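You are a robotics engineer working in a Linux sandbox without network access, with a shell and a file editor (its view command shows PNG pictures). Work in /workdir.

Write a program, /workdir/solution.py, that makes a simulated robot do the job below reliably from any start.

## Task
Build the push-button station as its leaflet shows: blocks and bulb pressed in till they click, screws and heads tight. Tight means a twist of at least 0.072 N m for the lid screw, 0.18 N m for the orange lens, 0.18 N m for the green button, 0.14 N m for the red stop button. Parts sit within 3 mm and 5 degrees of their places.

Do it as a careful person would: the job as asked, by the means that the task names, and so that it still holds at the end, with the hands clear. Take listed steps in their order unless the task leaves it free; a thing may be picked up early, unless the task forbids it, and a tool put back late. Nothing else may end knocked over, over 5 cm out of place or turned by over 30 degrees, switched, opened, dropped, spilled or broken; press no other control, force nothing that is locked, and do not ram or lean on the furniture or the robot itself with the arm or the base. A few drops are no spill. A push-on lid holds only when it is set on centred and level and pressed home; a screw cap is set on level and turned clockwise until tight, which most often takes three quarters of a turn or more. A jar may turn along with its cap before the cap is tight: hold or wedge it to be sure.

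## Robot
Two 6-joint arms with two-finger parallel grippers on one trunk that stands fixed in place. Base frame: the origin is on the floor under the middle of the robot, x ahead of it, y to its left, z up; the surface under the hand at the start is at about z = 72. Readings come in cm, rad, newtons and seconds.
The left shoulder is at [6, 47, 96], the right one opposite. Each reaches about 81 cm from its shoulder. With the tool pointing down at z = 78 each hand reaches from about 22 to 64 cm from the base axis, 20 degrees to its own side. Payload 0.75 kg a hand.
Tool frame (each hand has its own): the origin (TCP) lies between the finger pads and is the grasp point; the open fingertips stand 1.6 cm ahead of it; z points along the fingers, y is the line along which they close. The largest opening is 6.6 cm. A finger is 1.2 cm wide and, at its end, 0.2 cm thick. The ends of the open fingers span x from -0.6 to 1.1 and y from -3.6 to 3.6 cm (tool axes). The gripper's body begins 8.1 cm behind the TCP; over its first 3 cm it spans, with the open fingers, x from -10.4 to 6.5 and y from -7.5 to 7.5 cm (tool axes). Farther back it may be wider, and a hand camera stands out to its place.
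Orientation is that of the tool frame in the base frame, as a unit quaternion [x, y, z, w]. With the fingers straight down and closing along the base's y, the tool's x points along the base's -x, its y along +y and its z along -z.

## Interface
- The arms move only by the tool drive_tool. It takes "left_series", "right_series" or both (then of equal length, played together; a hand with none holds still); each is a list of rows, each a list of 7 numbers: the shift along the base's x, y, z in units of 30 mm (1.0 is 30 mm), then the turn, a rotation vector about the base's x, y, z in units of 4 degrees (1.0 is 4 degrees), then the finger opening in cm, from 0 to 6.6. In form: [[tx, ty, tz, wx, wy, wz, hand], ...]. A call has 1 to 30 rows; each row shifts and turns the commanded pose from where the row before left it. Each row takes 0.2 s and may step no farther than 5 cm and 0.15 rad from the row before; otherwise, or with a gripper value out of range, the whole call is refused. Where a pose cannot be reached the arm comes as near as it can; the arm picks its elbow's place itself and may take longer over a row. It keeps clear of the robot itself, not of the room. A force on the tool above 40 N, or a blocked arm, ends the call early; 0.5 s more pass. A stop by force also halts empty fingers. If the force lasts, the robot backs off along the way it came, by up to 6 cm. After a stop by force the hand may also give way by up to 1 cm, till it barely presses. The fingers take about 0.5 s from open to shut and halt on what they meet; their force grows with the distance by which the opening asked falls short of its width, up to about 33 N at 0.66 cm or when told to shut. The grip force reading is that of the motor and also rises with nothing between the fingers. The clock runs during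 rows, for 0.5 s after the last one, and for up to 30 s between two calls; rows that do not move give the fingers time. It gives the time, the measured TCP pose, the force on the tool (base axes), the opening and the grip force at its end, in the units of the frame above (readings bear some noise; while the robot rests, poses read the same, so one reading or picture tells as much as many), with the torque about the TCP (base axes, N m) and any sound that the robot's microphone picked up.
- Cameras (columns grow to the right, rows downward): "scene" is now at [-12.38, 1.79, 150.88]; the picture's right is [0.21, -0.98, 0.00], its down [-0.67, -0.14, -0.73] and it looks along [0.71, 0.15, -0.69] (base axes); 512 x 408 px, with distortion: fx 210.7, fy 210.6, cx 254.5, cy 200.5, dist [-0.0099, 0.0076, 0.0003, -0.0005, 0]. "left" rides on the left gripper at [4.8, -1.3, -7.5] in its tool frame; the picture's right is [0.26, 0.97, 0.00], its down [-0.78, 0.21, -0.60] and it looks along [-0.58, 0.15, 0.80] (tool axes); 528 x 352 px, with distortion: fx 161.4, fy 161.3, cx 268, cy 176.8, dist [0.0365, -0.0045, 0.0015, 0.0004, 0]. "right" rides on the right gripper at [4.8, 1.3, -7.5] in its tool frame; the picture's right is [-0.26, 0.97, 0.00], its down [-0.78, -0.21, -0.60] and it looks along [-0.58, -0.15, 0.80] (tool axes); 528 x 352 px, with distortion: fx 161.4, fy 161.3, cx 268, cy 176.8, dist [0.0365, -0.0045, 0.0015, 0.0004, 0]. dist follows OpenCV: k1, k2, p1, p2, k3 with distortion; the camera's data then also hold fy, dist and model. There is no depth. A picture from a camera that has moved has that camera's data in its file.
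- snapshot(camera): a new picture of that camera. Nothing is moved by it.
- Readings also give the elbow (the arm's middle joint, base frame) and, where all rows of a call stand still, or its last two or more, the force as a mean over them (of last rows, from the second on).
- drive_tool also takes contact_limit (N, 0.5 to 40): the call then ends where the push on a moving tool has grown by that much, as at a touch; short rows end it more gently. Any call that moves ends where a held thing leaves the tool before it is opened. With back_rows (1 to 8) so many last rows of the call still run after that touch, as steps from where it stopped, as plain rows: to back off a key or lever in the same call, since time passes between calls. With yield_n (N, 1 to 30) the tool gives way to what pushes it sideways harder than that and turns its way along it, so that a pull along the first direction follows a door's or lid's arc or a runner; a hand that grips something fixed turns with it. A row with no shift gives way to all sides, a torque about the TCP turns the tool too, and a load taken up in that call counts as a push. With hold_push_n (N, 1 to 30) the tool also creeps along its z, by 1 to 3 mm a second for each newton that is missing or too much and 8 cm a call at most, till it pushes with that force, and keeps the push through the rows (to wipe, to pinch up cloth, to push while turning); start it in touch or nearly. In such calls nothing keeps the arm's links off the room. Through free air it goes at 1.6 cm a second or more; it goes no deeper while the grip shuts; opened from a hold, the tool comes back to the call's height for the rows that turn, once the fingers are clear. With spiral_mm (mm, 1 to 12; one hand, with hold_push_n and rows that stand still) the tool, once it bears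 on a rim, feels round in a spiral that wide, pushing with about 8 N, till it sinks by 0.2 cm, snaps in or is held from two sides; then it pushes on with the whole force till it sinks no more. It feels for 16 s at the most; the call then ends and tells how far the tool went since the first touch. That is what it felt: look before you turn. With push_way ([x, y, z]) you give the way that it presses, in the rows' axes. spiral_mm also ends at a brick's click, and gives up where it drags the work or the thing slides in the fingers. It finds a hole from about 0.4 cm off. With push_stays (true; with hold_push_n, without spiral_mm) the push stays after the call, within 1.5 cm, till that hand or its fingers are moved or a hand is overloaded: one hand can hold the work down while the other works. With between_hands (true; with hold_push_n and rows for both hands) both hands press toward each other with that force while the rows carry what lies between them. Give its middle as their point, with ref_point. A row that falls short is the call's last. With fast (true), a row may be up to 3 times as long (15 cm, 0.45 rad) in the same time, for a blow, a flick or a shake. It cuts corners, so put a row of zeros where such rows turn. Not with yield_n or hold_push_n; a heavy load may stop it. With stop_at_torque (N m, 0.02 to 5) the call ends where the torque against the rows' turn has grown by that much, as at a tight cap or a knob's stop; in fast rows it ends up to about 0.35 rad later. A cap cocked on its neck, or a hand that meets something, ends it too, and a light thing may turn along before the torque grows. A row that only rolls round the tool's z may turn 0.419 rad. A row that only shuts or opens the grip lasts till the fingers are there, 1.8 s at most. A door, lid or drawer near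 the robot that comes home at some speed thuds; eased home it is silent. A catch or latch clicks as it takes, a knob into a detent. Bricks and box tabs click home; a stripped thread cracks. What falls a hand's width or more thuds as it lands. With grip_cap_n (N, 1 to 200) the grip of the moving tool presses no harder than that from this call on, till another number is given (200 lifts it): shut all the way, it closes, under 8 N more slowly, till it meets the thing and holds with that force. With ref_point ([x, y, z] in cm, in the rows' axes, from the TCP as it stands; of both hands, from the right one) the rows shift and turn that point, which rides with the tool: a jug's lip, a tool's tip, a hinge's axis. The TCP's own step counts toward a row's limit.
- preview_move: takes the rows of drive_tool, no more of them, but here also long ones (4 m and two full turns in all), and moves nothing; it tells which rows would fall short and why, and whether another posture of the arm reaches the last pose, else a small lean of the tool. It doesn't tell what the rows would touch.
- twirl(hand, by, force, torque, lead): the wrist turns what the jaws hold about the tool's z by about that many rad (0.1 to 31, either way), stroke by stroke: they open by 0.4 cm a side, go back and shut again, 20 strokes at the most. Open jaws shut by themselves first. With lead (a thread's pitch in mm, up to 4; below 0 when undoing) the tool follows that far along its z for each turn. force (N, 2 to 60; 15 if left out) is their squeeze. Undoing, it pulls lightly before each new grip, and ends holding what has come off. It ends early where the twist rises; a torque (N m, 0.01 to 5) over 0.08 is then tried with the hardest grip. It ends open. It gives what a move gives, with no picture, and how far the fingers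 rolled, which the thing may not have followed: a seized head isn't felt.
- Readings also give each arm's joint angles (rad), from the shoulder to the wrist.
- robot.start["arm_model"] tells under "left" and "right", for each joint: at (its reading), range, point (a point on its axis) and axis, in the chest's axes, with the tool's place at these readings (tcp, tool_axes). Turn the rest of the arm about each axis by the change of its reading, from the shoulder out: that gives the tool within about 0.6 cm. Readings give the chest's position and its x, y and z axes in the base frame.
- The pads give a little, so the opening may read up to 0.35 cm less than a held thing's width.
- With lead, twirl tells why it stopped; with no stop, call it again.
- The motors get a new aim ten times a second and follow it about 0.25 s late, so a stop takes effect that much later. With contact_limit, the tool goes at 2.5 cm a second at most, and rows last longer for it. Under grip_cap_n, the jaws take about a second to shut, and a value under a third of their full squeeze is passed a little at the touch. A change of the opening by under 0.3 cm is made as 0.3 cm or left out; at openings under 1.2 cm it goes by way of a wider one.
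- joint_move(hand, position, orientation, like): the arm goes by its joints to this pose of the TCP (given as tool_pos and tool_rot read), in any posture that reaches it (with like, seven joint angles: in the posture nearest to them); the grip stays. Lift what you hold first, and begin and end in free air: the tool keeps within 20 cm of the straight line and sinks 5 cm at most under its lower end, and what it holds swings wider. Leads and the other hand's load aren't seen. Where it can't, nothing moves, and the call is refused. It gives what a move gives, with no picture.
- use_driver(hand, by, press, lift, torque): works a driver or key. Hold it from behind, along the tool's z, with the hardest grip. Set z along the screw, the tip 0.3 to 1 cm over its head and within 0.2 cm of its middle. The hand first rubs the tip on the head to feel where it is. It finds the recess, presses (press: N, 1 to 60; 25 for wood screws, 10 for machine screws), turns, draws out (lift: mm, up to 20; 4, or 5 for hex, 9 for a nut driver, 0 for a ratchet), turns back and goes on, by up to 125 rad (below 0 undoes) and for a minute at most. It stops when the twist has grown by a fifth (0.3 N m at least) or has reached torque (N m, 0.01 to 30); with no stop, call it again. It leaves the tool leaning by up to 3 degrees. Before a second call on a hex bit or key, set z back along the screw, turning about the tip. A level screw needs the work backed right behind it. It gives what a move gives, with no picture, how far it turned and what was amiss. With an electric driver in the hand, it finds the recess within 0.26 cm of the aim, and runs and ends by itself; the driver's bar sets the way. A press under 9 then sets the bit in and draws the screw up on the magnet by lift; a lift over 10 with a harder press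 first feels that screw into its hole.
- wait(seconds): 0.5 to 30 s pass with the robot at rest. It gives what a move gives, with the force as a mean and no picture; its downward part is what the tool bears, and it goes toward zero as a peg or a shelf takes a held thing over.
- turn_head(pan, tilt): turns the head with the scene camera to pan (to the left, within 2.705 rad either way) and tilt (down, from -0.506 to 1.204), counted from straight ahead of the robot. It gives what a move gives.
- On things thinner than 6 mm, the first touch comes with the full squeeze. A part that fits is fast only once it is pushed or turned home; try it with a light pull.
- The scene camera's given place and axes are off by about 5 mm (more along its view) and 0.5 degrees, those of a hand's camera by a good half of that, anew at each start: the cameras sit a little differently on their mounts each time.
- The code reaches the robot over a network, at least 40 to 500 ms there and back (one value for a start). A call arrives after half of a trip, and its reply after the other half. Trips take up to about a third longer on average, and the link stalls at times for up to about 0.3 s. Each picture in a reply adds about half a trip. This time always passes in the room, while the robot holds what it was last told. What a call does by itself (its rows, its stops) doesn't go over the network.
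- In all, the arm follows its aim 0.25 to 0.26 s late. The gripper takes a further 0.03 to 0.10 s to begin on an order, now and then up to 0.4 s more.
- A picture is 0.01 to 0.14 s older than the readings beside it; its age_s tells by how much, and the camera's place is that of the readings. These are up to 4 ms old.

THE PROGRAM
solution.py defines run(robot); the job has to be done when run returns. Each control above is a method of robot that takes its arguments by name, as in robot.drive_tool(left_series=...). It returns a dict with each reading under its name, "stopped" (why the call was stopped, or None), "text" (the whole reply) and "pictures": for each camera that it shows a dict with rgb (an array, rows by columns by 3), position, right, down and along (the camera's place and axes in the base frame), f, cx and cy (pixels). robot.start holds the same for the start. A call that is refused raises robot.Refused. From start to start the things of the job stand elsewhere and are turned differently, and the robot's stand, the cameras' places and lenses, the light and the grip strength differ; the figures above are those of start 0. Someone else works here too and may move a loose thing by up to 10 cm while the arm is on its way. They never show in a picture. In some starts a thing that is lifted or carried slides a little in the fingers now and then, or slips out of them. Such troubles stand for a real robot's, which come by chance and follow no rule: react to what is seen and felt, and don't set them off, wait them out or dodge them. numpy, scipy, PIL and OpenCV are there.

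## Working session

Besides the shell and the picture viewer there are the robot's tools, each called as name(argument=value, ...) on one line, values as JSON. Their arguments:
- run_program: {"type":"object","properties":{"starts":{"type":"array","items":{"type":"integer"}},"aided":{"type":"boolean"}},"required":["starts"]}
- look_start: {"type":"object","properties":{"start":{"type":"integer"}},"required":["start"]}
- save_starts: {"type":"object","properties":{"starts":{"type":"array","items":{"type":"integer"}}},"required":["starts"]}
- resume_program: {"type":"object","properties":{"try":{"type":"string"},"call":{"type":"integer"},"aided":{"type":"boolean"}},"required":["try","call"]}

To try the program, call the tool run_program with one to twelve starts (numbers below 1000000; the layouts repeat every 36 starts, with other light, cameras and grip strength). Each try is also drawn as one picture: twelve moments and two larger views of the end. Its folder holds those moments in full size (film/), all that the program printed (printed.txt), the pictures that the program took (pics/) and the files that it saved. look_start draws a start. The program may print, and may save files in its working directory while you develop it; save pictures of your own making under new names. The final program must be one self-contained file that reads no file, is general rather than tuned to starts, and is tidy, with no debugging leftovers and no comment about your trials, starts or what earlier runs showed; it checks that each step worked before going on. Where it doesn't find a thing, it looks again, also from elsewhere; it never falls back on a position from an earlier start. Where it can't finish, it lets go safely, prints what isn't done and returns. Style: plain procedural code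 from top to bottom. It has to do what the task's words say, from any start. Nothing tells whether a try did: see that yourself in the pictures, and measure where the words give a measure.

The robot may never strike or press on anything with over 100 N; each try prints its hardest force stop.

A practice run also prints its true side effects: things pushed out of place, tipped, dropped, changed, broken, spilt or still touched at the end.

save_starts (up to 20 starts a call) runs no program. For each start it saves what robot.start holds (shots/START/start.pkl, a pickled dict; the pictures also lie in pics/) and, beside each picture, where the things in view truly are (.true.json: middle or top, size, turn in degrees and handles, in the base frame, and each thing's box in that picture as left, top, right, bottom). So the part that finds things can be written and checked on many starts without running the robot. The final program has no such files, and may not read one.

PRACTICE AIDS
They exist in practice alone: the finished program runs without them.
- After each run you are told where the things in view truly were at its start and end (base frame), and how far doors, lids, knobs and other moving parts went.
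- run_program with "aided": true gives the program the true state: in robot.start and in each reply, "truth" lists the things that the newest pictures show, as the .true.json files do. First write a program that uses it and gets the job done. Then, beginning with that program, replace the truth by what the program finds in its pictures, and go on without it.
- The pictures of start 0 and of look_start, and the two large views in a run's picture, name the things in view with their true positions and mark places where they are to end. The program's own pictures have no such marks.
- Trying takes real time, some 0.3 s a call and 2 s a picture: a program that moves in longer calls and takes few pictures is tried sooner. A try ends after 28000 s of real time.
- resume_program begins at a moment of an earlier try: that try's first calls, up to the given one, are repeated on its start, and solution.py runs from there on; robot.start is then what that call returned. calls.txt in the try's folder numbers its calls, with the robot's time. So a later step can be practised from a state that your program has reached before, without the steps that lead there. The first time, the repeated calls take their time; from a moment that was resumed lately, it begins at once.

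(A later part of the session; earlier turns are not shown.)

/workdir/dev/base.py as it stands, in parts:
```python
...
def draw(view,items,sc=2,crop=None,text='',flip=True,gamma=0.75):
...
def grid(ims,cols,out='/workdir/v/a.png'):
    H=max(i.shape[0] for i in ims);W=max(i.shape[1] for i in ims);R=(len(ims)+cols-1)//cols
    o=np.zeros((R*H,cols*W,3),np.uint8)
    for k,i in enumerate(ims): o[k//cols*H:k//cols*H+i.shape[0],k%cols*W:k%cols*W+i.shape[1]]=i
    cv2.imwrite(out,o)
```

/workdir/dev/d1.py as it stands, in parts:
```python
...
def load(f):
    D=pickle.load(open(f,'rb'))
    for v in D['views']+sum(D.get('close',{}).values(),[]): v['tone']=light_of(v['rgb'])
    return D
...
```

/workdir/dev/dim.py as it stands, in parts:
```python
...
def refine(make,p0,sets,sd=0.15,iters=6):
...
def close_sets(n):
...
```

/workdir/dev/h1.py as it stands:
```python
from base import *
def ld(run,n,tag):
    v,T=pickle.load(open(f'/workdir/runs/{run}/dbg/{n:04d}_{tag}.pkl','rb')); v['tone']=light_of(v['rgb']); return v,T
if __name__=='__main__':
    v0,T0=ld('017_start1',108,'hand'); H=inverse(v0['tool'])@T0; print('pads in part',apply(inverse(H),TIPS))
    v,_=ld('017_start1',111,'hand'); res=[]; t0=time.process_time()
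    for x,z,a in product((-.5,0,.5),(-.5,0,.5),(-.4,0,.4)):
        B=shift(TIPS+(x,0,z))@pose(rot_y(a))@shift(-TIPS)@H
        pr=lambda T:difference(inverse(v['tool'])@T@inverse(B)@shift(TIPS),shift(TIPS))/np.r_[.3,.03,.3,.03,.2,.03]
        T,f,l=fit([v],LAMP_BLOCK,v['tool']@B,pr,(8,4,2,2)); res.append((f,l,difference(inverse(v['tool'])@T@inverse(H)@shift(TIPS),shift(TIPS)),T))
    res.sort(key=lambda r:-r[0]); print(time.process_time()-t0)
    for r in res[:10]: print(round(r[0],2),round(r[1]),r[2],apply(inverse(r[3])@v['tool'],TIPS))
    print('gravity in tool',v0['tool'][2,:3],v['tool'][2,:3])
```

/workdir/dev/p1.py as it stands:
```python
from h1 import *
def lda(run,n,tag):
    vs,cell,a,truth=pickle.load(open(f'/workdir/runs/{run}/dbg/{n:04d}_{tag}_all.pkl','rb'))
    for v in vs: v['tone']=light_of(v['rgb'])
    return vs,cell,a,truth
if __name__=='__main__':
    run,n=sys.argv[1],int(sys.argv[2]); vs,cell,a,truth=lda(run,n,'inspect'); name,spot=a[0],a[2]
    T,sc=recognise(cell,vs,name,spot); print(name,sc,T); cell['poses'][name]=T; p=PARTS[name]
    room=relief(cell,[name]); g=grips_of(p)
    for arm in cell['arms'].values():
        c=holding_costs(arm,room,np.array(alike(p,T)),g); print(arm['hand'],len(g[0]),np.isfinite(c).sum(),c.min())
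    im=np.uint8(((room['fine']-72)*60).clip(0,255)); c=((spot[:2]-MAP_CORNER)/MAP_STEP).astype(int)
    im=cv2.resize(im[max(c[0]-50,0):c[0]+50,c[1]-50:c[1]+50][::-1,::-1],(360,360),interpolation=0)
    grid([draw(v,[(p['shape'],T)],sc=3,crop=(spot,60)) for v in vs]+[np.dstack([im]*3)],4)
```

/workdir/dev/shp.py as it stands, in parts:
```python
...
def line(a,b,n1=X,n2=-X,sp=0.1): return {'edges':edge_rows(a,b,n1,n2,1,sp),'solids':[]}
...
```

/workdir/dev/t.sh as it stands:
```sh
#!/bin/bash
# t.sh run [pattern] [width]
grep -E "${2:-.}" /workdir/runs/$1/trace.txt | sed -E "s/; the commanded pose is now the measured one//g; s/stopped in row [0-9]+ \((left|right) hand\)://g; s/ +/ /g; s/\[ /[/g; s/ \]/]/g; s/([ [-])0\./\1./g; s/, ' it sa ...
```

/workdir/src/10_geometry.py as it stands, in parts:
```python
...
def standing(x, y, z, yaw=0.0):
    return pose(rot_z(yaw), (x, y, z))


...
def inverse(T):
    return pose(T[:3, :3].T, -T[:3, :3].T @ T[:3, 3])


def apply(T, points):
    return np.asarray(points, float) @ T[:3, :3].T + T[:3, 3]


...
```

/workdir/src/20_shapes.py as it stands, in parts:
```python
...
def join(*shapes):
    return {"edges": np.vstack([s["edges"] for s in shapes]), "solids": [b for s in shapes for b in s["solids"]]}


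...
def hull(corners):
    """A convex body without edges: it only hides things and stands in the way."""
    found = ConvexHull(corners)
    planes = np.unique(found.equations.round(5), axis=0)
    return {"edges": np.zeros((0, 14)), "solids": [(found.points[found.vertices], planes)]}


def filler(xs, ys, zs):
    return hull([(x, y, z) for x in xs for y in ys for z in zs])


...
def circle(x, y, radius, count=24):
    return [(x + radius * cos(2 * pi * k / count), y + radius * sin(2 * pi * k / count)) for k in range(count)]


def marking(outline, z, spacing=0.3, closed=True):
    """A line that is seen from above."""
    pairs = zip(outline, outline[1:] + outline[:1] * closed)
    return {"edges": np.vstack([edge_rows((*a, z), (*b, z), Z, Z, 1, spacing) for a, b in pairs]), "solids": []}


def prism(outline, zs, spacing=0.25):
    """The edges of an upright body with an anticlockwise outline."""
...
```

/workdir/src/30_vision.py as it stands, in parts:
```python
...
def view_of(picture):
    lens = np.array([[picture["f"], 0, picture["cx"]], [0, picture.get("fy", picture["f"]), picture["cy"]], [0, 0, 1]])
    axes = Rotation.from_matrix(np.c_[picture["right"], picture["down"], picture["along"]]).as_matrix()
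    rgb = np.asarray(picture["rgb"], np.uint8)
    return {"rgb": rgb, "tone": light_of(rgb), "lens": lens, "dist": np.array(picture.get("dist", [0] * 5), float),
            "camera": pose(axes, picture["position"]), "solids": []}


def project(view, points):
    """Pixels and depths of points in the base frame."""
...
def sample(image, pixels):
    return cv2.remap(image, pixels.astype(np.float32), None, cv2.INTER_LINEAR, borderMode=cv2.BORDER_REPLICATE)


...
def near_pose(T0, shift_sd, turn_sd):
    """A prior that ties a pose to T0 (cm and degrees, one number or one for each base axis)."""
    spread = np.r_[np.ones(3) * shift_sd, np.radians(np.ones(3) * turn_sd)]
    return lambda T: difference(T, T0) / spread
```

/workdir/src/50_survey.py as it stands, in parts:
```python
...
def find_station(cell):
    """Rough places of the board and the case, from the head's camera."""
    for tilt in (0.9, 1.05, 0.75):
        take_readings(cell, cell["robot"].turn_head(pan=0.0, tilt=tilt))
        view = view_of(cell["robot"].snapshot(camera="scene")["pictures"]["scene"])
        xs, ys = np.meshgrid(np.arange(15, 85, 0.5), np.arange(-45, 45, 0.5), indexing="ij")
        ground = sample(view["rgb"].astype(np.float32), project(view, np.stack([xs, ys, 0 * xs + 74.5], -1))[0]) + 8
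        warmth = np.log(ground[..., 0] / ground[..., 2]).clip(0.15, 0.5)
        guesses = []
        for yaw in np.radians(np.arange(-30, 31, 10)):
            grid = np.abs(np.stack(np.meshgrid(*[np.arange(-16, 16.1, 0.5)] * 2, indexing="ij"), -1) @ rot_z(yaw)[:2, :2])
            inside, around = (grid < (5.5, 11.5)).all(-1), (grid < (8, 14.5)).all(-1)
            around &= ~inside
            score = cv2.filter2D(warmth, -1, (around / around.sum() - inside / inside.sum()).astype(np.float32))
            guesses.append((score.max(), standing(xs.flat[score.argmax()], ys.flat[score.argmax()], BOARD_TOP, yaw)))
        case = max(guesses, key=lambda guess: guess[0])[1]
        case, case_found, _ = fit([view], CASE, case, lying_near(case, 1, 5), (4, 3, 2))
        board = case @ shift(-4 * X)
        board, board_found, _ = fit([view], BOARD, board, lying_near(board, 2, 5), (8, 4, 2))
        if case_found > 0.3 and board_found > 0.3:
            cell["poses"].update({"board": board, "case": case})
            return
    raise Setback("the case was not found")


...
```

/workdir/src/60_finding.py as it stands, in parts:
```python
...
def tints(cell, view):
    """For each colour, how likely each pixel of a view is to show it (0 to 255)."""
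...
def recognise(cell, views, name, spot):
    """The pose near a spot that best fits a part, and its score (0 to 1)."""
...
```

```bash
cd /workdir && dev/t.sh 025_start7 "gripped|turned|curve|NOTE|lower|felt|settle|check" 200 | tail -45; for r in runs/0{17,18,19,20,21,22,23,24,25}_*; do awk -v r=$r '/ grip /{g=$1$2} / hand /{ if ($4<0.45) print r, g, $0}' $r/trace.txt; done | cut -c1-170
```

```text
[96 210s] lower [0 0] [-.013 -.012 .058] -.005 [.061 -.103 .395 -.005 -.003 .006] [.6 -.3 2.9]
[97 225s] it sank and bears again, or is held from two sides ['the left tool went since the first touch: [-.03, .13, -.44]'
[97 225s] felt .46 [.012 .05 -.07 .004 .007 -.01] [.59 .11 3.94]
[97 225s] settle -.07 [.59 .11 3.94]
[106 242s] check lid [.809 .809 .808] [-.015 .122 -.071 -.012 -.017 -.001]
[168 340s] lower [0 0] [.038 .054 .026] 3.333 [.015 .059 .317 .006 -.001 .012] [-1.2 -1.8 5.5]
[168 340s] settle -.383 [-1.2 -1.8 5.5]
[176 354s] check right screw [.629 .635 .639] [-.04 .144 .253 .034 -. .013]
[184 369s] gripped [.074 .016 .027] [.99 .97 7.16] .78
[186 378s] turned [([37.1, -5.1, 77.9], -43.0)] -87.0 [.041 -.057] q6 2.794 .09 [-.4 -.6 5.3] .78
[196 400s] gripped [.037 .058 -.036] [.35 .51 3.44] .78
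[198 410s] turned [([37.0, -5.1, 77.9], .0)] -88.0 [.057 -.034] q6 2.801 .05 [1.3 -2.3 7.8] .78
[209 434s] gripped [-.029 .059 .007] [-.66 -.8 2.5] .78
[211 444s] turned [([36.9, -5.2, 77.8], 41.0)] -88.0 [.086 -.042] q6 2.782 .07 [-1.3 -1.3 8.1] .78
[222 467s] gripped [-.027 .018 -.005] [-.59 -.52 1.95] .78
[224 479s] turned [([36.9, -5.2, 77.7], 87.0)] -88.0 [.031 -.01] q6 2.78 .06 [.1 .3 7.5] .78
[236 504s] gripped [.012 .027 -.009] [.08 -.26 3.88] .78
[237 511s] the torque grew by the amount asked [' the torque grew by the amount asked']
[238 511s] turned [([36.8, -5.2, 77.7], -79.0)] -88.0 [.016 -.003] q6 .553 -.06 [-.9 -1. -.6] .8
[249 527s] gripped [.032 .099 .071] [-.6 -1.54 3.35] .78
[250 527s] turned [([36.7, -5.2, 77.7], -80.0)] -89.0 [.358 .026] q6 -.183 .0 [-.6 -1.54 3.35] .78
[260 538s] curve 2:11 4:9 6:10 9:9 11:12 14:11 16:9 20:6 22:8 24:7
[261 538s] turned [([36.7, -5.2, 77.7], -81.0)] -89.0 [.418 .079] q6 .053 .07 [.4 -1.4 2.1] .8
[271 547s] curve 27:8 29:13 32:10 34:9 36:15 39:13 41:8 44:11 47:9 49:6
[272 547s] turned [([36.7, -5.2, 77.7], -82.0)] -89.0 [.425 -.04] q6 .304 .06 [1.2 -1.6 8.4] .78
[282 557s] curve 52:8 54:11 57:8 59:11 61:10 64:7 66:14 69:7 71:14 74:11
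[283 557s] turned [([36.7, -5.2, 77.7], -82.0)] -89.0 [.427 .02] q6 .561 .11 [-1. -1.4 6.3] .78
[293 568s] curve 76:15 78:8 81:12 84:13 86:16 89:13 92:15 93:14 96:12 99:14
[294 568s] turned [([36.7, -5.2, 77.7], -84.0)] -89.0 [.476 -.016] q6 .804 .14 [1.1 -2.4 10.] .8
[304 583s] gripped [-.004 -.014 .031] [-.64 .15 8.93] .74
[305 583s] turned [([36.7, -5.2, 77.7], -84.0)] -89.0 [.377 .015] q6 -.194 -.04 [-.64 .15 8.93] .74
[315 593s] curve 1:14 4:12 6:13 9:9 11:15 14:15 16:16 18:15 21:7 23:10
[316 593s] turned [([36.7, -5.2, 77.7], -90.0)] -89.0 [.455 .075] q6 .04 .1 [1.1 .7 8.3] .74
[326 604s] curve 26:9 28:14 31:14 33:10 36:10 38:11 42:9 44:12 47:7 48:9
[327 604s] turned [([36.7, -5.2, 77.7], -92.0)] -89.0 [.419 -.024] q6 .29 .09 [-.1 -.2 7.1] .74
[337 614s] curve 51:10 54:9 57:8 58:6 61:6 64:8 66:10 69:14 71:6 74:10
[338 614s] turned [([36.7, -5.2, 77.7], -92.0)] -89.0 [.463 -.051] q6 .543 .1 [1.3 -1.1 8.] .72
[348 624s] curve 76:9 79:7 82:14 83:12 86:15 89:17 91:11 94:14 96:14 98:17
[349 624s] turned [([36.7, -5.2, 77.7], -96.0)] -89.0 [.49 -.031] q6 .791 .17 [-.4 . 9.] .74
runs/017_start1 [106222s] [111 232s] hand 0.337 216.252 [-0.011 -0.001 -0.061  0.001 -0.146  0.009]
runs/017_start1 [106222s] [114 237s] hand 0.374 216.122 [ 0.013 -0.    -0.117 -0.003 -0.06   0.001]
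runs/018_start0 [80168s] [82 170s] hand 0.319 0.794 [ 0.498 -0.048  0.503  0.047 -0.001 -0.071] 1.73
runs/018_start0 [202375s] [204 376s] hand 0.31 0.69 [ 0.614 -0.079  0.412  0.104 -0.013 -0.118] 1.69
runs/018_start0 [242444s] [244 445s] hand 0.411 0.411 [-0.112 -0.002  0.034 -0.017 -0.138  0.019] 1.06
runs/018_start0 [242444s] [247 455s] hand 0.443 0.443 [-0.018 -0.006  0.004 -0.003  0.01   0.003] 1.06
runs/018_start0 [242444s] [249 458s] hand 0.415 0.415 [ 0.016 -0.008 -0.014 -0.003  0.047  0.004] 1.06
runs/018_start0 [242444s] [258 472s] hand 0.431 0.431 [ 0.002 -0.006 -0.013  0.014  0.    -0.014] 1.06
runs/018_start0 [242444s] [268 490s] hand 0.435 0.435 [ 0.084 -0.004 -0.072  0.014  0.096 -0.015] 1.06
runs/018_start0 [242444s] [278 508s] hand 0.427 0.427 [ 0.042  0.006 -0.031  0.017  0.043 -0.018] 1.06
runs/018_start0 [242444s] [296 539s] hand 0.362 0.49 [ 0.434 -0.042 -0.018 -0.045  0.442 -0.007] 1.06
runs/018_start1 [300584s] [302 585s] hand 0.408 0.408 [ 0.091  0.003 -0.004 -0.008  0.129 -0.009] 1.05
runs/018_start1 [300584s] [314 607s] hand 0.438 0.566 [-0.125  0.082  0.437 -0.056  0.443 -0.026] 1.05
runs/018_start7 [244460s] [250 471s] hand 0.426 0.426 [-0.    -0.004  0.005 -0.006  0.009 -0.007] 1.06
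runs/018_start7 [244460s] [258 486s] hand 0.442 0.442 [-0.088 -0.005  0.029 -0.003 -0.09  -0.003] 1.06
runs/023_start0 [180311s] [184 315s] hand 0.424 0.424 [ 0.042 -0.025 -0.051  0.009 -0.015  0.004] 0.78
runs/023_start0 [180311s] [186 318s] hand 0.409 0.409 [ 0.012 -0.007 -0.032  0.001  0.003  0.   ] 0.78
runs/025_start7 [146308s] [148 309s] hand 0.409 0.409 [ 0.012  0.007 -0.002  0.003  0.028  0.001] 0.8
runs/025_start7 [146308s] [154 320s] hand 0.448 0.448 [ 0.039 -0.004  0.007  0.009 -0.02   0.001] 0.8
```

```bash
cd /workdir && grep -l "held thing" runs/*/trace.txt; dev/t.sh 025_start1 "inspect|slide|berth|station|case" 200 | tail -22; ls runs/025_start1/dbg | grep inspect_all; cd dev; cat > p2.py <<'E'
from p1 import *
run=sys.argv[1]; ims=[]
for n in sys.argv[2:]:
    vs,cell,a,truth=lda(run,int(n),'inspect'); name,spot=a[0],a[2]; p=PARTS[name]
    T,sc=recognise(cell,vs,name,spot); print(n,name,sc,spot)
    for v in vs:
        ims.append(draw(v,[] if T is None else [(p['shape'],T)],sc=2,crop=(spot,60)))
    for v in vs:
        t=tints(cell,v); ims.append(draw({**v,'rgb':np.dstack([t[p['colour']],t['steel']//2,t['open']//3])},[],sc=2,crop=(spot,60)))
grid(ims,6)
E
python p2.py 025_start1 $(ls ../runs/025_start1/dbg | grep inspect_all | cut -c1-4 | tail -4)
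```

```text
runs/024_start7/trace.txt
[72 160s] inspect lid .795 [34.153 -4.874 74.755]
[84 176s] station .96 [.009 . -. . -. .004]
[86 179s] station .966 [-.012 -. . . . .]
[102 204s] berth [36.622 -5.909 72.901] ['orange lens']
[108 219s] inspect orange lens .7 [33.772 -17.013 74.239]
[130 256s] station .817 [.006 .056 .062 .001 .002 -.003]
[148 279s] casegrip right .049 5.77 [-.002 .175 -.985] [-.29 -.495 -.143 -.002 . -.01]
[148 279s] slide [-9.055 -1.07 -. -. -. .003] [-4.29 -4.81 1.6] .052
[149 283s] slide [-1.827 .385 -. -. . .049] [6.9 .2 -2.7] .026
[150 285s] slide [-.099 .124 -. -. . .007] [7. .8 -3.4] .06
[154 290s] station .829 [.451 .035 .067 .001 -.001 -.093]
[154 290s] CHECKPOINT berth cpu 31 real 313
[195 371s] inspect white plate .11 [62.537 6.579 72.499]
[201 386s] inspect white plate 0 [62.537 3.579 72.498]
[208 405s] inspect white plate 0 [63.034 -14.421 72.491]
0072_inspect_all.pkl
0108_inspect_all.pkl
0195_inspect_all.pkl
0201_inspect_all.pkl
0208_inspect_all.pkl
0108 orange lens 0.7004131911735164 [ 33.772 -17.013  74.239]
0195 white plate 0.1101094575170189 [62.537  6.579 72.499]
0201 white plate 0 [62.537  3.579 72.498]
0208 white plate 0 [ 63.034 -14.421  72.491]
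```

View /workdir/v/a.png

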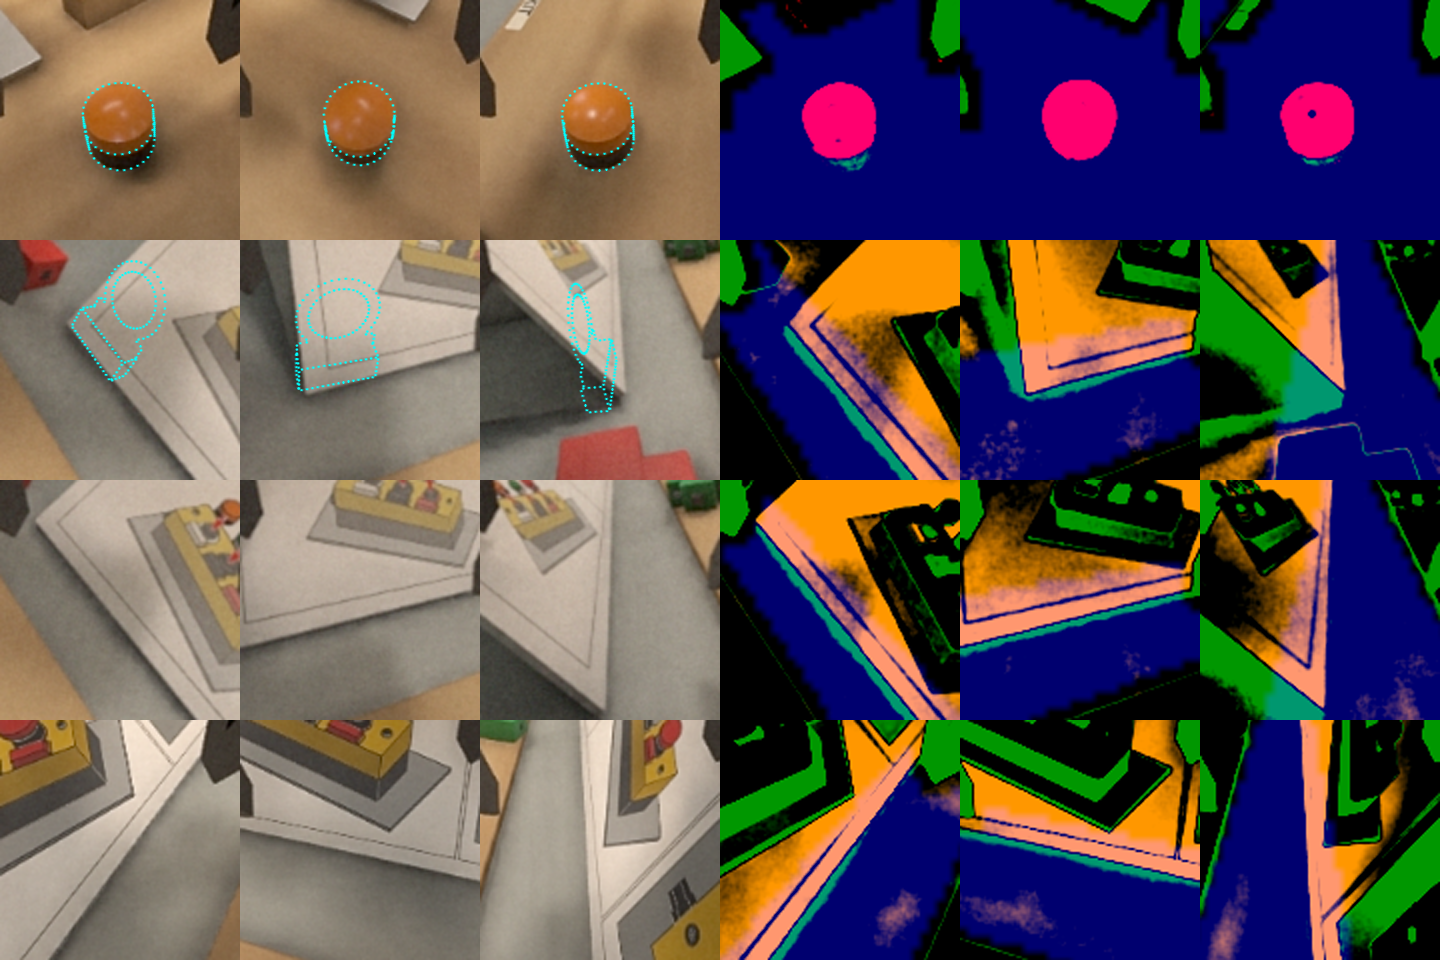

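```bash
cd /workdir/dev && cat > tr3.py <<'E'
from base import *
import collections
names=collections.Counter()
for s in range(36):
    L={}
    for f in glob.glob(f'/workdir/shots/{s}/pics/*.true.json')+glob.glob(f'/workdir/shots/{s}/*.true.json'):
        d=json.load(open(f))
        for t in (d if isinstance(d,list) else d.get('things',[])): L[t['name']]=t
    names.update(L.keys())
    if s==0: print(L.get('button kit board'))
print(names)
E
python tr3.py; cat d1.py; ls ../runs/025_start1/pics | head -5; cat ../runs/025_start1/pics/$(ls ../runs/025_start1/pics | grep json | sed -n 8p); ls ../runs/025_start1/pics | wc -l
```

```text
{'name': 'button kit board', 'centre': [46.3, 0.0, 73.6], 'size': [74.0, 33.0, 3.3], 'yaw': -90.0, 'tilt': 0, 'foot_top_z': [72.0, 75.3], 'box': [-6, -6, 381, 191]}
Counter({'station lid': 36, 'white legend plate': 36, 'black legend plate': 36, 'red legend plate': 36, 'white lamp block': 36, 'green switch block': 36, 'red switch block': 36, 'orange lens': 36, 'green button': 36, 'red stop button': 36, 'button kit board': 36, 'station case': 36, 'lid screw': 35, 'pilot bulb': 34, 'red screwdriver': 34, 'button station leaflet': 2})
from base import *
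TN={'lid':'station lid','green switch block':0,'green button':0,'red switch block':0,'red stop button':0,'red plate':'red legend plate','orange lens':0,'white lamp block':0,'white plate':'white legend plate','black plate':'black legend plate','bulb':'pilot bulb'}
def load(f):
    D=pickle.load(open(f,'rb'))
    for v in D['views']+sum(D.get('close',{}).values(),[]): v['tone']=light_of(v['rgb'])
    return D
if __name__=='__main__':
  ims=[]
  for s in sys.argv[1:]:
    D=load(f'/workdir/runs/016_start{s}/survey.pkl'); cell={'poses':dict(D['poses'])}; t0=time.process_time()
    for n,tn in TN.items():
        c=np.array(D['truth'][tn or n]['centre']); out=[]; best=(None,0)
        for spot in likely_spots(cell,D['views'],n,4):
            r=recognise(cell,D['views'],n,spot); best=max(best,r,key=lambda r:r[1]); out.append('%.2f%s'%(r[1],'*' if np.linalg.norm(spot-c)<(5 if n=='lid' else 2.5) else ' '))
        if best[1]>.3: cell['poses'][n]=best[0]
        off=np.r_[(D['poses']['case'][:3,3]-D['truth']['station case']['centre'])[:2],0]
        vs=D['close'][tn or n]; T,sc=recognise(cell,vs,n,c+off)
        err=lambda T:np.linalg.norm((apply(T,PARTS[n]['middle'])-c-off)[:2]) if T is not None else 99
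        t=[float(o[:4]) for o in out if '*' in o]+[0]; f=[float(o[:4]) for o in out if '*' not in o]+[0]
        print('%s %.2f/%.2f#%d %.1f|%.2f %.1f;'%(''.join(w[0] for w in n.split())+n[-1],max(t),max(f),(['*' in o for o in out]+[True]).index(True),err(best[0]),sc,err(T)),end=' ')
        ims.append(cv2.resize(draw(vs[0],[(PARTS[n]['shape'],T)] if sc else [],sc=2,crop=(c+off,36*(1+2*(n=='lid')))),(144,144),interpolation=cv2.INTER_AREA))
    print('cpu',time.process_time()-t0)
  grid(ims,11)
000_left.json
000_left.png
000_right.json
000_right.png
000_scene.json
{"position": [48.16, 16.41, 98.51], "right": [-0.2153, 0.9685, -0.1252], "down": [0.6839, 0.241, 0.6885], "along": [0.697, 0.0626, -0.7143], "f": 161.4, "cx": 268.0, "cy": 176.8, "fy": 161.3, "dist": [0.0365, -0.0045, 0.0015, 0.0004, 0], "model": "radial", "age_s": 0.027}150
```

```bash
cd /workdir/dev && cat > tr3.py <<'E'
from base import *
ims=[]
def truth_of(s):
    L={}
    for f in glob.glob(f'/workdir/shots/{s}/pics/*.true.json')+glob.glob(f'/workdir/shots/{s}/*.true.json'):
        d=json.load(open(f))
        for t in (d if isinstance(d,list) else d.get('things',[])): L[t['name']]=t
    return L
if __name__=='__main__':
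  P=[]
  for s in range(36):
    L=truth_of(s); b=L['button kit board']; B=standing(*b['centre'][:2],BOARD_TOP,radians(b['yaw']+90))
    if 'button station leaflet' in L: print(s,L['button station leaflet'],b['centre'],b['yaw'])
    P+=[(s,n,*apply(inverse(B),t['centre'])) for n,t in L.items() if 'leaflet' not in n]
    st=pickle.load(open(f'/workdir/shots/{s}/start.pkl','rb')); v=view_of(st['pictures']['scene'])
    xs,ys=np.meshgrid(np.arange(50,-22,-.5),np.arange(62,-62,-.5),indexing='ij')
    im=sample(v['rgb'],project(v,apply(B,np.stack([xs,ys,0*xs-.9],-1)))[0])[...,::-1].copy()
    cv2.line(im,(70,56),(190,56),(0,0,255),1); cv2.putText(im,f"{s} {b['centre'][0]:.0f} {b['centre'][1]:.0f} {b['yaw']+90:.0f}",(2,12),0,.45,(0,255,255),1); ims.append(im)
  grid(ims,6)
  A=np.array([p[2:] for p in P]); print(A.min(0),A.max(0)); print([(p[0],p[1],round(p[2]),round(p[3])) for p in P if p[2]>19.5 or abs(p[3])>44])
E
python tr3.py
```

```text
32 {'name': 'button station leaflet', 'centre': [73.2, -2.2, 85.3], 'size': [42.0, 19.3, 26.5], 'yaw': -89.0, 'tilt': 0, 'foot_top_z': [72.0, 98.5], 'box': [-5, 106, 166, 245]} [41.3, 5.0, 73.6] -90.0
35 {'name': 'button station leaflet', 'centre': [76.0, 4.5, 85.3], 'size': [42.0, 19.3, 26.5], 'yaw': -96.0, 'tilt': 0, 'foot_top_z': [72.0, 98.5], 'box': [36, 193, 252, 362]} [41.3, 0.0, 73.6] -90.0
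[-17.4 -44.8  -0.5] [19.7 42.5  2. ]
[(5, 'orange lens', -2, -45), (11, 'green switch block', 20, 26)]
```

View /workdir/v/a.png

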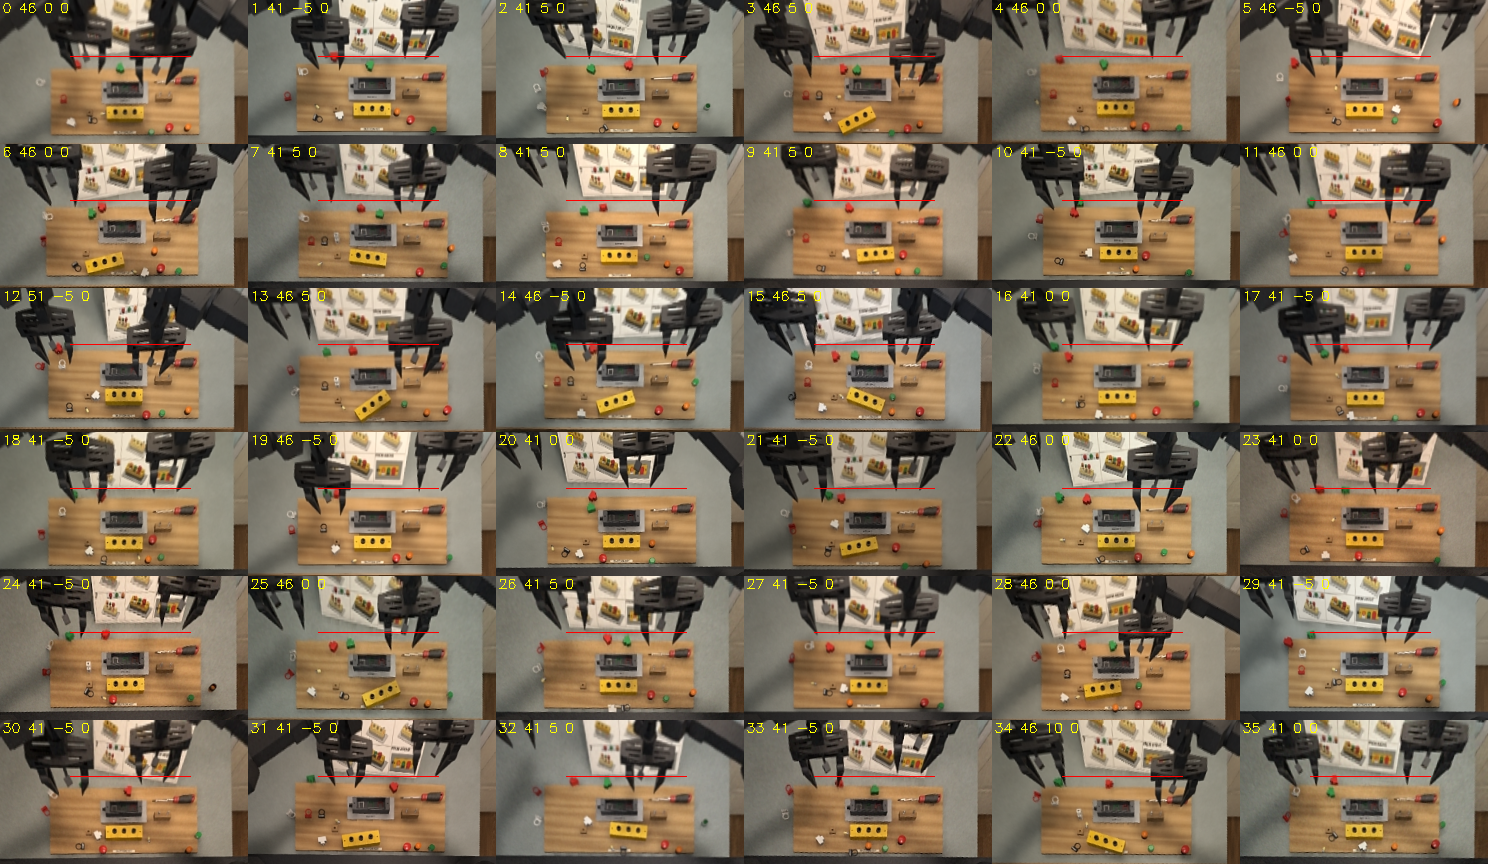

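```bash
cd /workdir/dev && grep -hE "plate" ../runs/025_start13/trace.txt ../runs/025_start2/trace.txt ../runs/023_start*/trace.txt | cut -c1-150; ls ../runs/025_start13/dbg | grep -E "pkl" | tr '\n' ' ' | cut -c1-900
```

```text
[137 278s] inspect red plate 0.734 [55.554 47.095 72.393]
[137 278s] PLAN red plate left True 0.045 3.06 [-0.002  0.001 -1.   ] [ 0.  0. -1.]
[177 345s] check red plate [0.723 0.726 0.726] [ 0.035  0.013 -0.008  0.006  0.031  0.005]
[177 345s] CHECKPOINT red plate cpu 29 real 391
[132 236s] inspect black plate 0.392 [26.233 13.793 73.327]
[132 236s] PLAN black plate left True 1.028 3.06 [-0.098  0.144 -0.985] [ 0.174  0.006 -0.985]
[161 281s] check black plate [0.58  0.581 0.579] [ 0.027  0.018 -0.031 -0.022  0.03  -0.011]
[161 281s] CHECKPOINT black plate cpu 26 real 299
[299 571s] inspect black plate 0 [36.864 15.907 73.242]
[339 645s] inspect black plate 0.393 [33.36   9.747 73.29 ]
[339 645s] SETBACK there is no way to take the black plate to its place
[198 413s] inspect black plate 0.474 [46.686 29.289 73.177]
[198 413s] PLAN black plate left True 0.123 3.06 [-0.  0. -1.] [ 0.  0. -1.]
[241 482s] check black plate [np.float64(0.61), np.float64(0.61), np.float64(0.61)] [ 0.002  0.027 -0.004 -0.02  -0.001  0.017]
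[241 482s] CHECKPOINT black plate cpu 28 real 467
[333 665s] seen 0.782 [('black legend plate', [38.4, 5.6, 79.7], -86.0, 0), ('green button', [39.1, 5.6, 80.7], 136.0, 0)] 0.225 [-0.278 -0.17   6.647
[340 678s] before 0.657 [('black legend plate', [38.4, 5.6, 79.7], -86.0, 0), ('green button', [39.1, 5.6, 80.7], 136.0, 0)] 0.274 [ 0.072 -0.026  2.4
[342 698s] after 0.656 [('black legend plate', [38.5, 5.5, 79.7], -86.0, 0), ('green button', [39.2, 5.6, 80.6], -130.0, 0)] 0.177 [-0.013  0.122  2.6
[346 704s] seen 0.738 [('black legend plate', [38.5, 5.5, 79.7], -86.0, 0), ('green button', [39.2, 5.6, 80.6], -130.0, 0)] 0.154 [-0.168 -0.208  5.52
[351 711s] before 0.637 [('black legend plate', [38.5, 5.5, 79.7], -86.0, 0), ('green button', [39.2, 5.6, 80.6], -130.0, 0)] 0.144 [-0.118  0.131  2.
[353 730s] after 0.662 [('black legend plate', [38.4, 5.6, 79.7], -86.0, 0), ('green button', [39.1, 5.6, 80.5], -37.0, 0)] 0.058 [-0.044  0.092  2.64
[357 736s] seen 0.76 [('black legend plate', [38.4, 5.6, 79.7], -86.0, 0), ('green button', [39.1, 5.6, 80.5], -37.0, 0)] -0.009 [-0.025 -0.101  5.911
[363 744s] before 0.628 [('black legend plate', [38.4, 5.6, 79.7], -86.0, 0), ('green button', [39.1, 5.6, 80.5], -37.0, 0)] 0.038 [-0.159  0.033  2.3
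[365 772s] after 0.599 [('black legend plate', [38.5, 5.6, 79.7], -87.0, 0), ('green button', [39.1, 5.6, 80.4], 136.0, 0)] 0.082 [-0.197  0.011  2.33
[369 777s] seen 0.74 [('black legend plate', [38.5, 5.6, 79.7], -87.0, 0), ('green button', [39.1, 5.6, 80.4], 136.0, 0)] -0.074 [-0.027  0.029  5.423
[206 443s] inspect black plate 0.456 [42.769 28.737 73.25 ]
[206 443s] PLAN black plate left True 0.304 3.06 [-0.  0. -1.] [ 0.  0. -1.]
[243 497s] check black plate [np.float64(0.59), np.float64(0.58), np.float64(0.59)] [-0.009 -0.08  -0.095 -0.022  0.005 -0.   ]
[243 497s] CHECKPOINT black plate cpu 27 real 490
[295 596s] seen 0.746 [('black legend plate', [37.8, 3.9, 79.7], -87.0, 0), ('green button', [38.4, 3.9, 80.7], 33.0, 0)] 0.178 [-0.094 -0.278  6.798]
[301 606s] before 0.618 [('black legend plate', [37.8, 3.9, 79.7], -87.0, 0), ('green button', [38.4, 3.9, 80.7], 33.0, 0)] 0.232 [0.002 0.161 2.395] 
[303 633s] after 0.617 [('black legend plate', [37.8, 3.8, 79.7], -87.0, 0), ('green button', [38.4, 3.8, 80.6], 126.0, 0)] 0.126 [ 0.247 -0.262  2.64
[307 641s] seen 0.627 [('black legend plate', [37.8, 3.8, 79.7], -87.0, 0), ('green button', [38.4, 3.8, 80.6], 126.0, 0)] 0.093 [-0.135  0.35   5.437
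[313 650s] before 0.582 [('black legend plate', [37.8, 3.8, 79.7], -87.0, 0), ('green button', [38.4, 3.8, 80.6], 126.0, 0)] 0.137 [-0.129  0.27   2.4
[315 679s] after 0.626 [('black legend plate', [37.7, 3.8, 79.7], -86.0, 0), ('green button', [38.4, 3.9, 80.5], -137.0, 0)] 0.006 [0.509 0.436 2.835]
[319 685s] seen 0.697 [('black legend plate', [37.7, 3.8, 79.7], -86.0, 0), ('green button', [38.4, 3.9, 80.5], -137.0, 0)] -0.103 [0.129 0.184 5.653]
[326 695s] before 0.595 [('black legend plate', [37.7, 3.8, 79.7], -86.0, 0), ('green button', [38.4, 3.9, 80.5], -137.0, 0)] -0.023 [0.008 0.194 2.37
0072_inspect.pkl 0072_inspect_all.pkl 0074_hover.pkl 0082_hand.pkl 0084_hand.pkl 0084_station.pkl 0087_hand.pkl 0087_station.pkl 0103_check.pkl 0103_check_all.pkl 0105_station.pkl 0130_station.pkl 0137_inspect.pkl 0137_inspect_all.pkl 0139_hover.pkl 0147_hand.pkl 0149_hand.pkl 0149_station.pkl 0154_hand.pkl 0154_station.pkl 0177_check.pkl 0177_check_all.pkl 0184_inspect.pkl 0184_inspect_all.pkl 0186_hover.pkl 0194_hand.pkl 0196_hand.pkl 0196_station.pkl 0200_hand.pkl 0200_station.pkl 0219_check.pkl 0219_check_all.pkl 0222_station.pkl 0232_station.pkl 0237_station.pkl 0249_station.pkl 0254_station.pkl 0266_station.pkl 0271_station.pkl 0278_station.pkl 0289_station.pkl 0300_station.pkl 0311_station.pkl 0322_station.pkl 0326_station.pkl 0335_station.pkl 0346_station.pkl 0357_station.pkl 0368_station.pkl 0379_station.pkl 
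```

```bash
cd /workdir/dev && cat > p3.py <<'E'
from p1 import *
ims=[]
for run,n,tag in [('025_start13',137,'inspect'),('025_start13',177,'check')]:
    vs,cell,a,truth=lda(run,n,tag); _,T=ld(run,n,tag)
    for v in vs:
        ims.append(draw(v,[(PLATE,T)] if len(sys.argv)>1 else [],sc=5,crop=(apply(T,(-.6,0,.3)),37),gamma=.55))
    v,T=ld(run,147 if tag=='inspect' else 154,'hand'); ims.append(draw(v,[(PLATE,T)] if len(sys.argv)>1 else [],sc=4,crop=(apply(T,(-.6,0,.3)),46),gamma=.55))
print(truth['red legend plate'])
grid(ims,4)
E
python p3.py; cat dim.py
```

```text
{'name': 'red legend plate', 'centre': [38.0, 0.4, 79.7], 'size': [3.1, 4.5, 0.9], 'yaw': -86.0, 'tilt': 0, 'foot_top_z': [79.3, 80.2]}
from h1 import *
from d1 import load,TN
def refine(make,p0,sets,sd=0.15,iters=6):
    "sets: list of [views,T,prior]; joint Gauss-Newton on dims and poses"
    p=np.array(p0,float); n=len(p)
    for it in range(iters):
        sh=make(*p); N=n+6*len(sets); ev=[]; known=[(p-p0)/sd]; pull=[np.c_[np.eye(n)/sd,np.zeros((n,N-n))]]
        d=[]
        for k in range(n):
            for e in (1e-4,-1e-4):
                s2=make(*(p+e*np.eye(n)[k]))
                if len(s2['edges'])==len(sh['edges']): d.append((s2['edges'][:,:3]-sh['edges'][:,:3])/e); break
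        d=np.array(d)
        for j,(views,T,prior) in enumerate(sets):
            kn=prior(T); P=np.zeros((6,N)); P[:,n+6*j:n+6*j+6]=np.stack([(prior(nudge(T,1e-4*a))-kn)/1e-4 for a in np.eye(6)],1); known.append(kn); pull.append(P)
            for v in views:
                idx=visible_edges(v,sh,T)
                if not len(idx): continue
                pts,px,nr,sp=edge_pixels(v,sh['edges'][idx],T); g=pixel_gradient(v,pts,px,nr)
                S=np.zeros((len(idx),N)); S[:,:n]=np.einsum('kij,ij->ik',d[:,idx]@T[:3,:3].T,g); S[:,n+6*j:n+6*j+6]=np.c_[g,np.cross(pts-T[:3,3],g)]
                ev.append((S,*edge_candidates(v,px,nr,3 if it<3 else 2),np.minimum(sp,6)))
        st,f,l=best_step(ev,np.concatenate(known),np.vstack(pull),3 if it<3 else 2); p+=st[:n]
        for j,s in enumerate(sets): s[1]=nudge(s[1],st[n+6*j:n+6*j+6])
    print(round(f,3),p); return p
def close_sets(n):
    f=f'/workdir/dev/cs_{n}.pkl'
    if not os.path.exists(f):
        out=[]
        for s in (2,5,24,13,7,32):
            D=load(f'/workdir/runs/016_start{s}/survey.pkl'); tn=TN[n] or n; cell={'poses':dict(D['poses'])}
            c=np.array(D['truth'][tn]['centre'])+np.r_[(D['poses']['case'][:3,3]-D['truth']['station case']['centre'])[:2],0]
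            T,sc=recognise(cell,D['close'][tn],n,c)
            if sc>.3: out.append(([{k:x for k,x in v.items() if k!='tints'} for v in D['close'][tn]],T))
        pickle.dump(out,open(f,'wb'))
    return [[v,T,near_pose(T,.2,5)] for v,T in pickle.load(open(f,'rb'))]
def dbg_sets(L):
    return [[[v],T,near_pose(T,.1,8)] for v,T in (ld(*a) for a in L)]
if __name__=='__main__':
    mk=lambda rb,hb,rg,h1,h2,rt,ht,rn:join(lathe([(rn,hb),(rg,h1),(rg,h2),(rt,ht)],(0,3),24),lathe([(rb,0),(rb,hb)],(),24))
    sets=close_sets('bulb')+dbg_sets([('018_start7',211,'hover'),('018_start7',219,'hand'),('018_start7',221,'hand'),('018_start7',246,'hand'),('018_start7',250,'hand'),('018_start1',304,'hand'),('018_start0',247,'hand'),('018_start0',244,'hand')])
    p=refine(mk,[.42,1.03,.59,1.2,2.3,.37,2.6,.45],sets,iters=10)
    print([np.round([s[1][2,2],s[1][2,3]],2) for s in sets[:7]])
    grid([draw(s[0][0],[(mk(*p),s[1])],sc=4,crop=(apply(s[1],(0,0,1.3)),26)) for s in sets],7)
```

View /workdir/v/a.png

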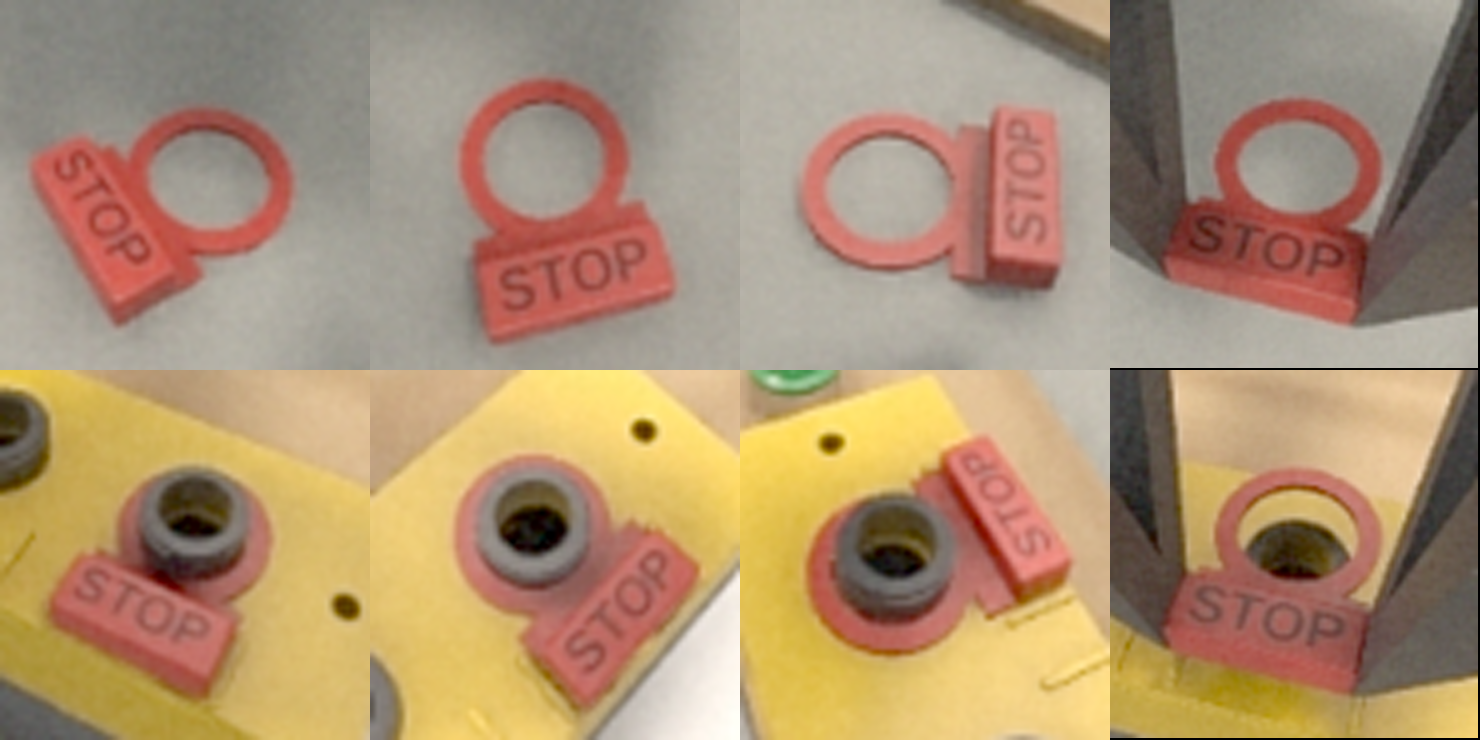

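```bash
cd /workdir/dev && cat > p4.py <<'E'
from dim import *
from p1 import lda
def mk(x0,x1,w,h,ro,ri,t,xb):
    rim, bore = circle(0, 0, ro, 40), circle(0, 0, ri, 40)
    ring = [hull([(*line[k - j], z) for line in (rim, bore) for j in (0, 2, 4) for z in (0, t)]) for k in range(0, 40, 4)]
    smooth=lambda s:{**s,'edges':s['edges'][np.abs(s['edges'][:,5])<.5]*np.r_[np.ones(12),0,1]}
    return join(box((x0, x1), (-w, w), (0, h), 0.2), filler((x1, xb), (-w, w), (0, t)), *ring,
                smooth(prism(rim,(0,t))), smooth(prism(bore[::-1],(0,t))),
                *[marking([(xb, 1.05 * side), (xb, w * side), (x1, w * side)], t, 0.2, False) for side in (1, -1)])
sets=close_sets('red plate')+close_sets('white plate')+close_sets('black plate')
for s in sets:
    if s[1][2,2]>.999: s[2]=near_pose(s[1],(.2,.2,.04),(.3,.3,5))
print(len(sets),np.round([fit(s[0],PLATE,s[1],s[2])[1] for s in sets],2))
p=refine(mk,[-2.9,-1.8,1.53,.85,1.57,1.14,.18,-1.19],sets,iters=8)
print(np.round([fit(s[0],mk(*p),s[1],s[2])[1] for s in sets],2))
grid([draw(s[0][k],[(mk(*p),s[1])],sc=3,crop=(apply(s[1],(-.6,0,.3)),40)) for s in sets[::2] for k in (0,2)],6)
E
python p4.py; rm cs_bulb.pkl
```

```text
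16 [0.69 0.73 0.76 0.75 0.73 0.81 0.82 0.78 0.8  0.79 0.84 0.63 0.72 0.66 0.67 0.59]
0.728 [-2.883 -1.762  1.531  0.831  1.548  1.128  0.169 -1.2  ]
[0.72 0.73 0.73 0.73 0.68 0.77 0.76 0.82 0.8  0.75 0.76 0.64 0.74 0.7  0.7  0.64]
```

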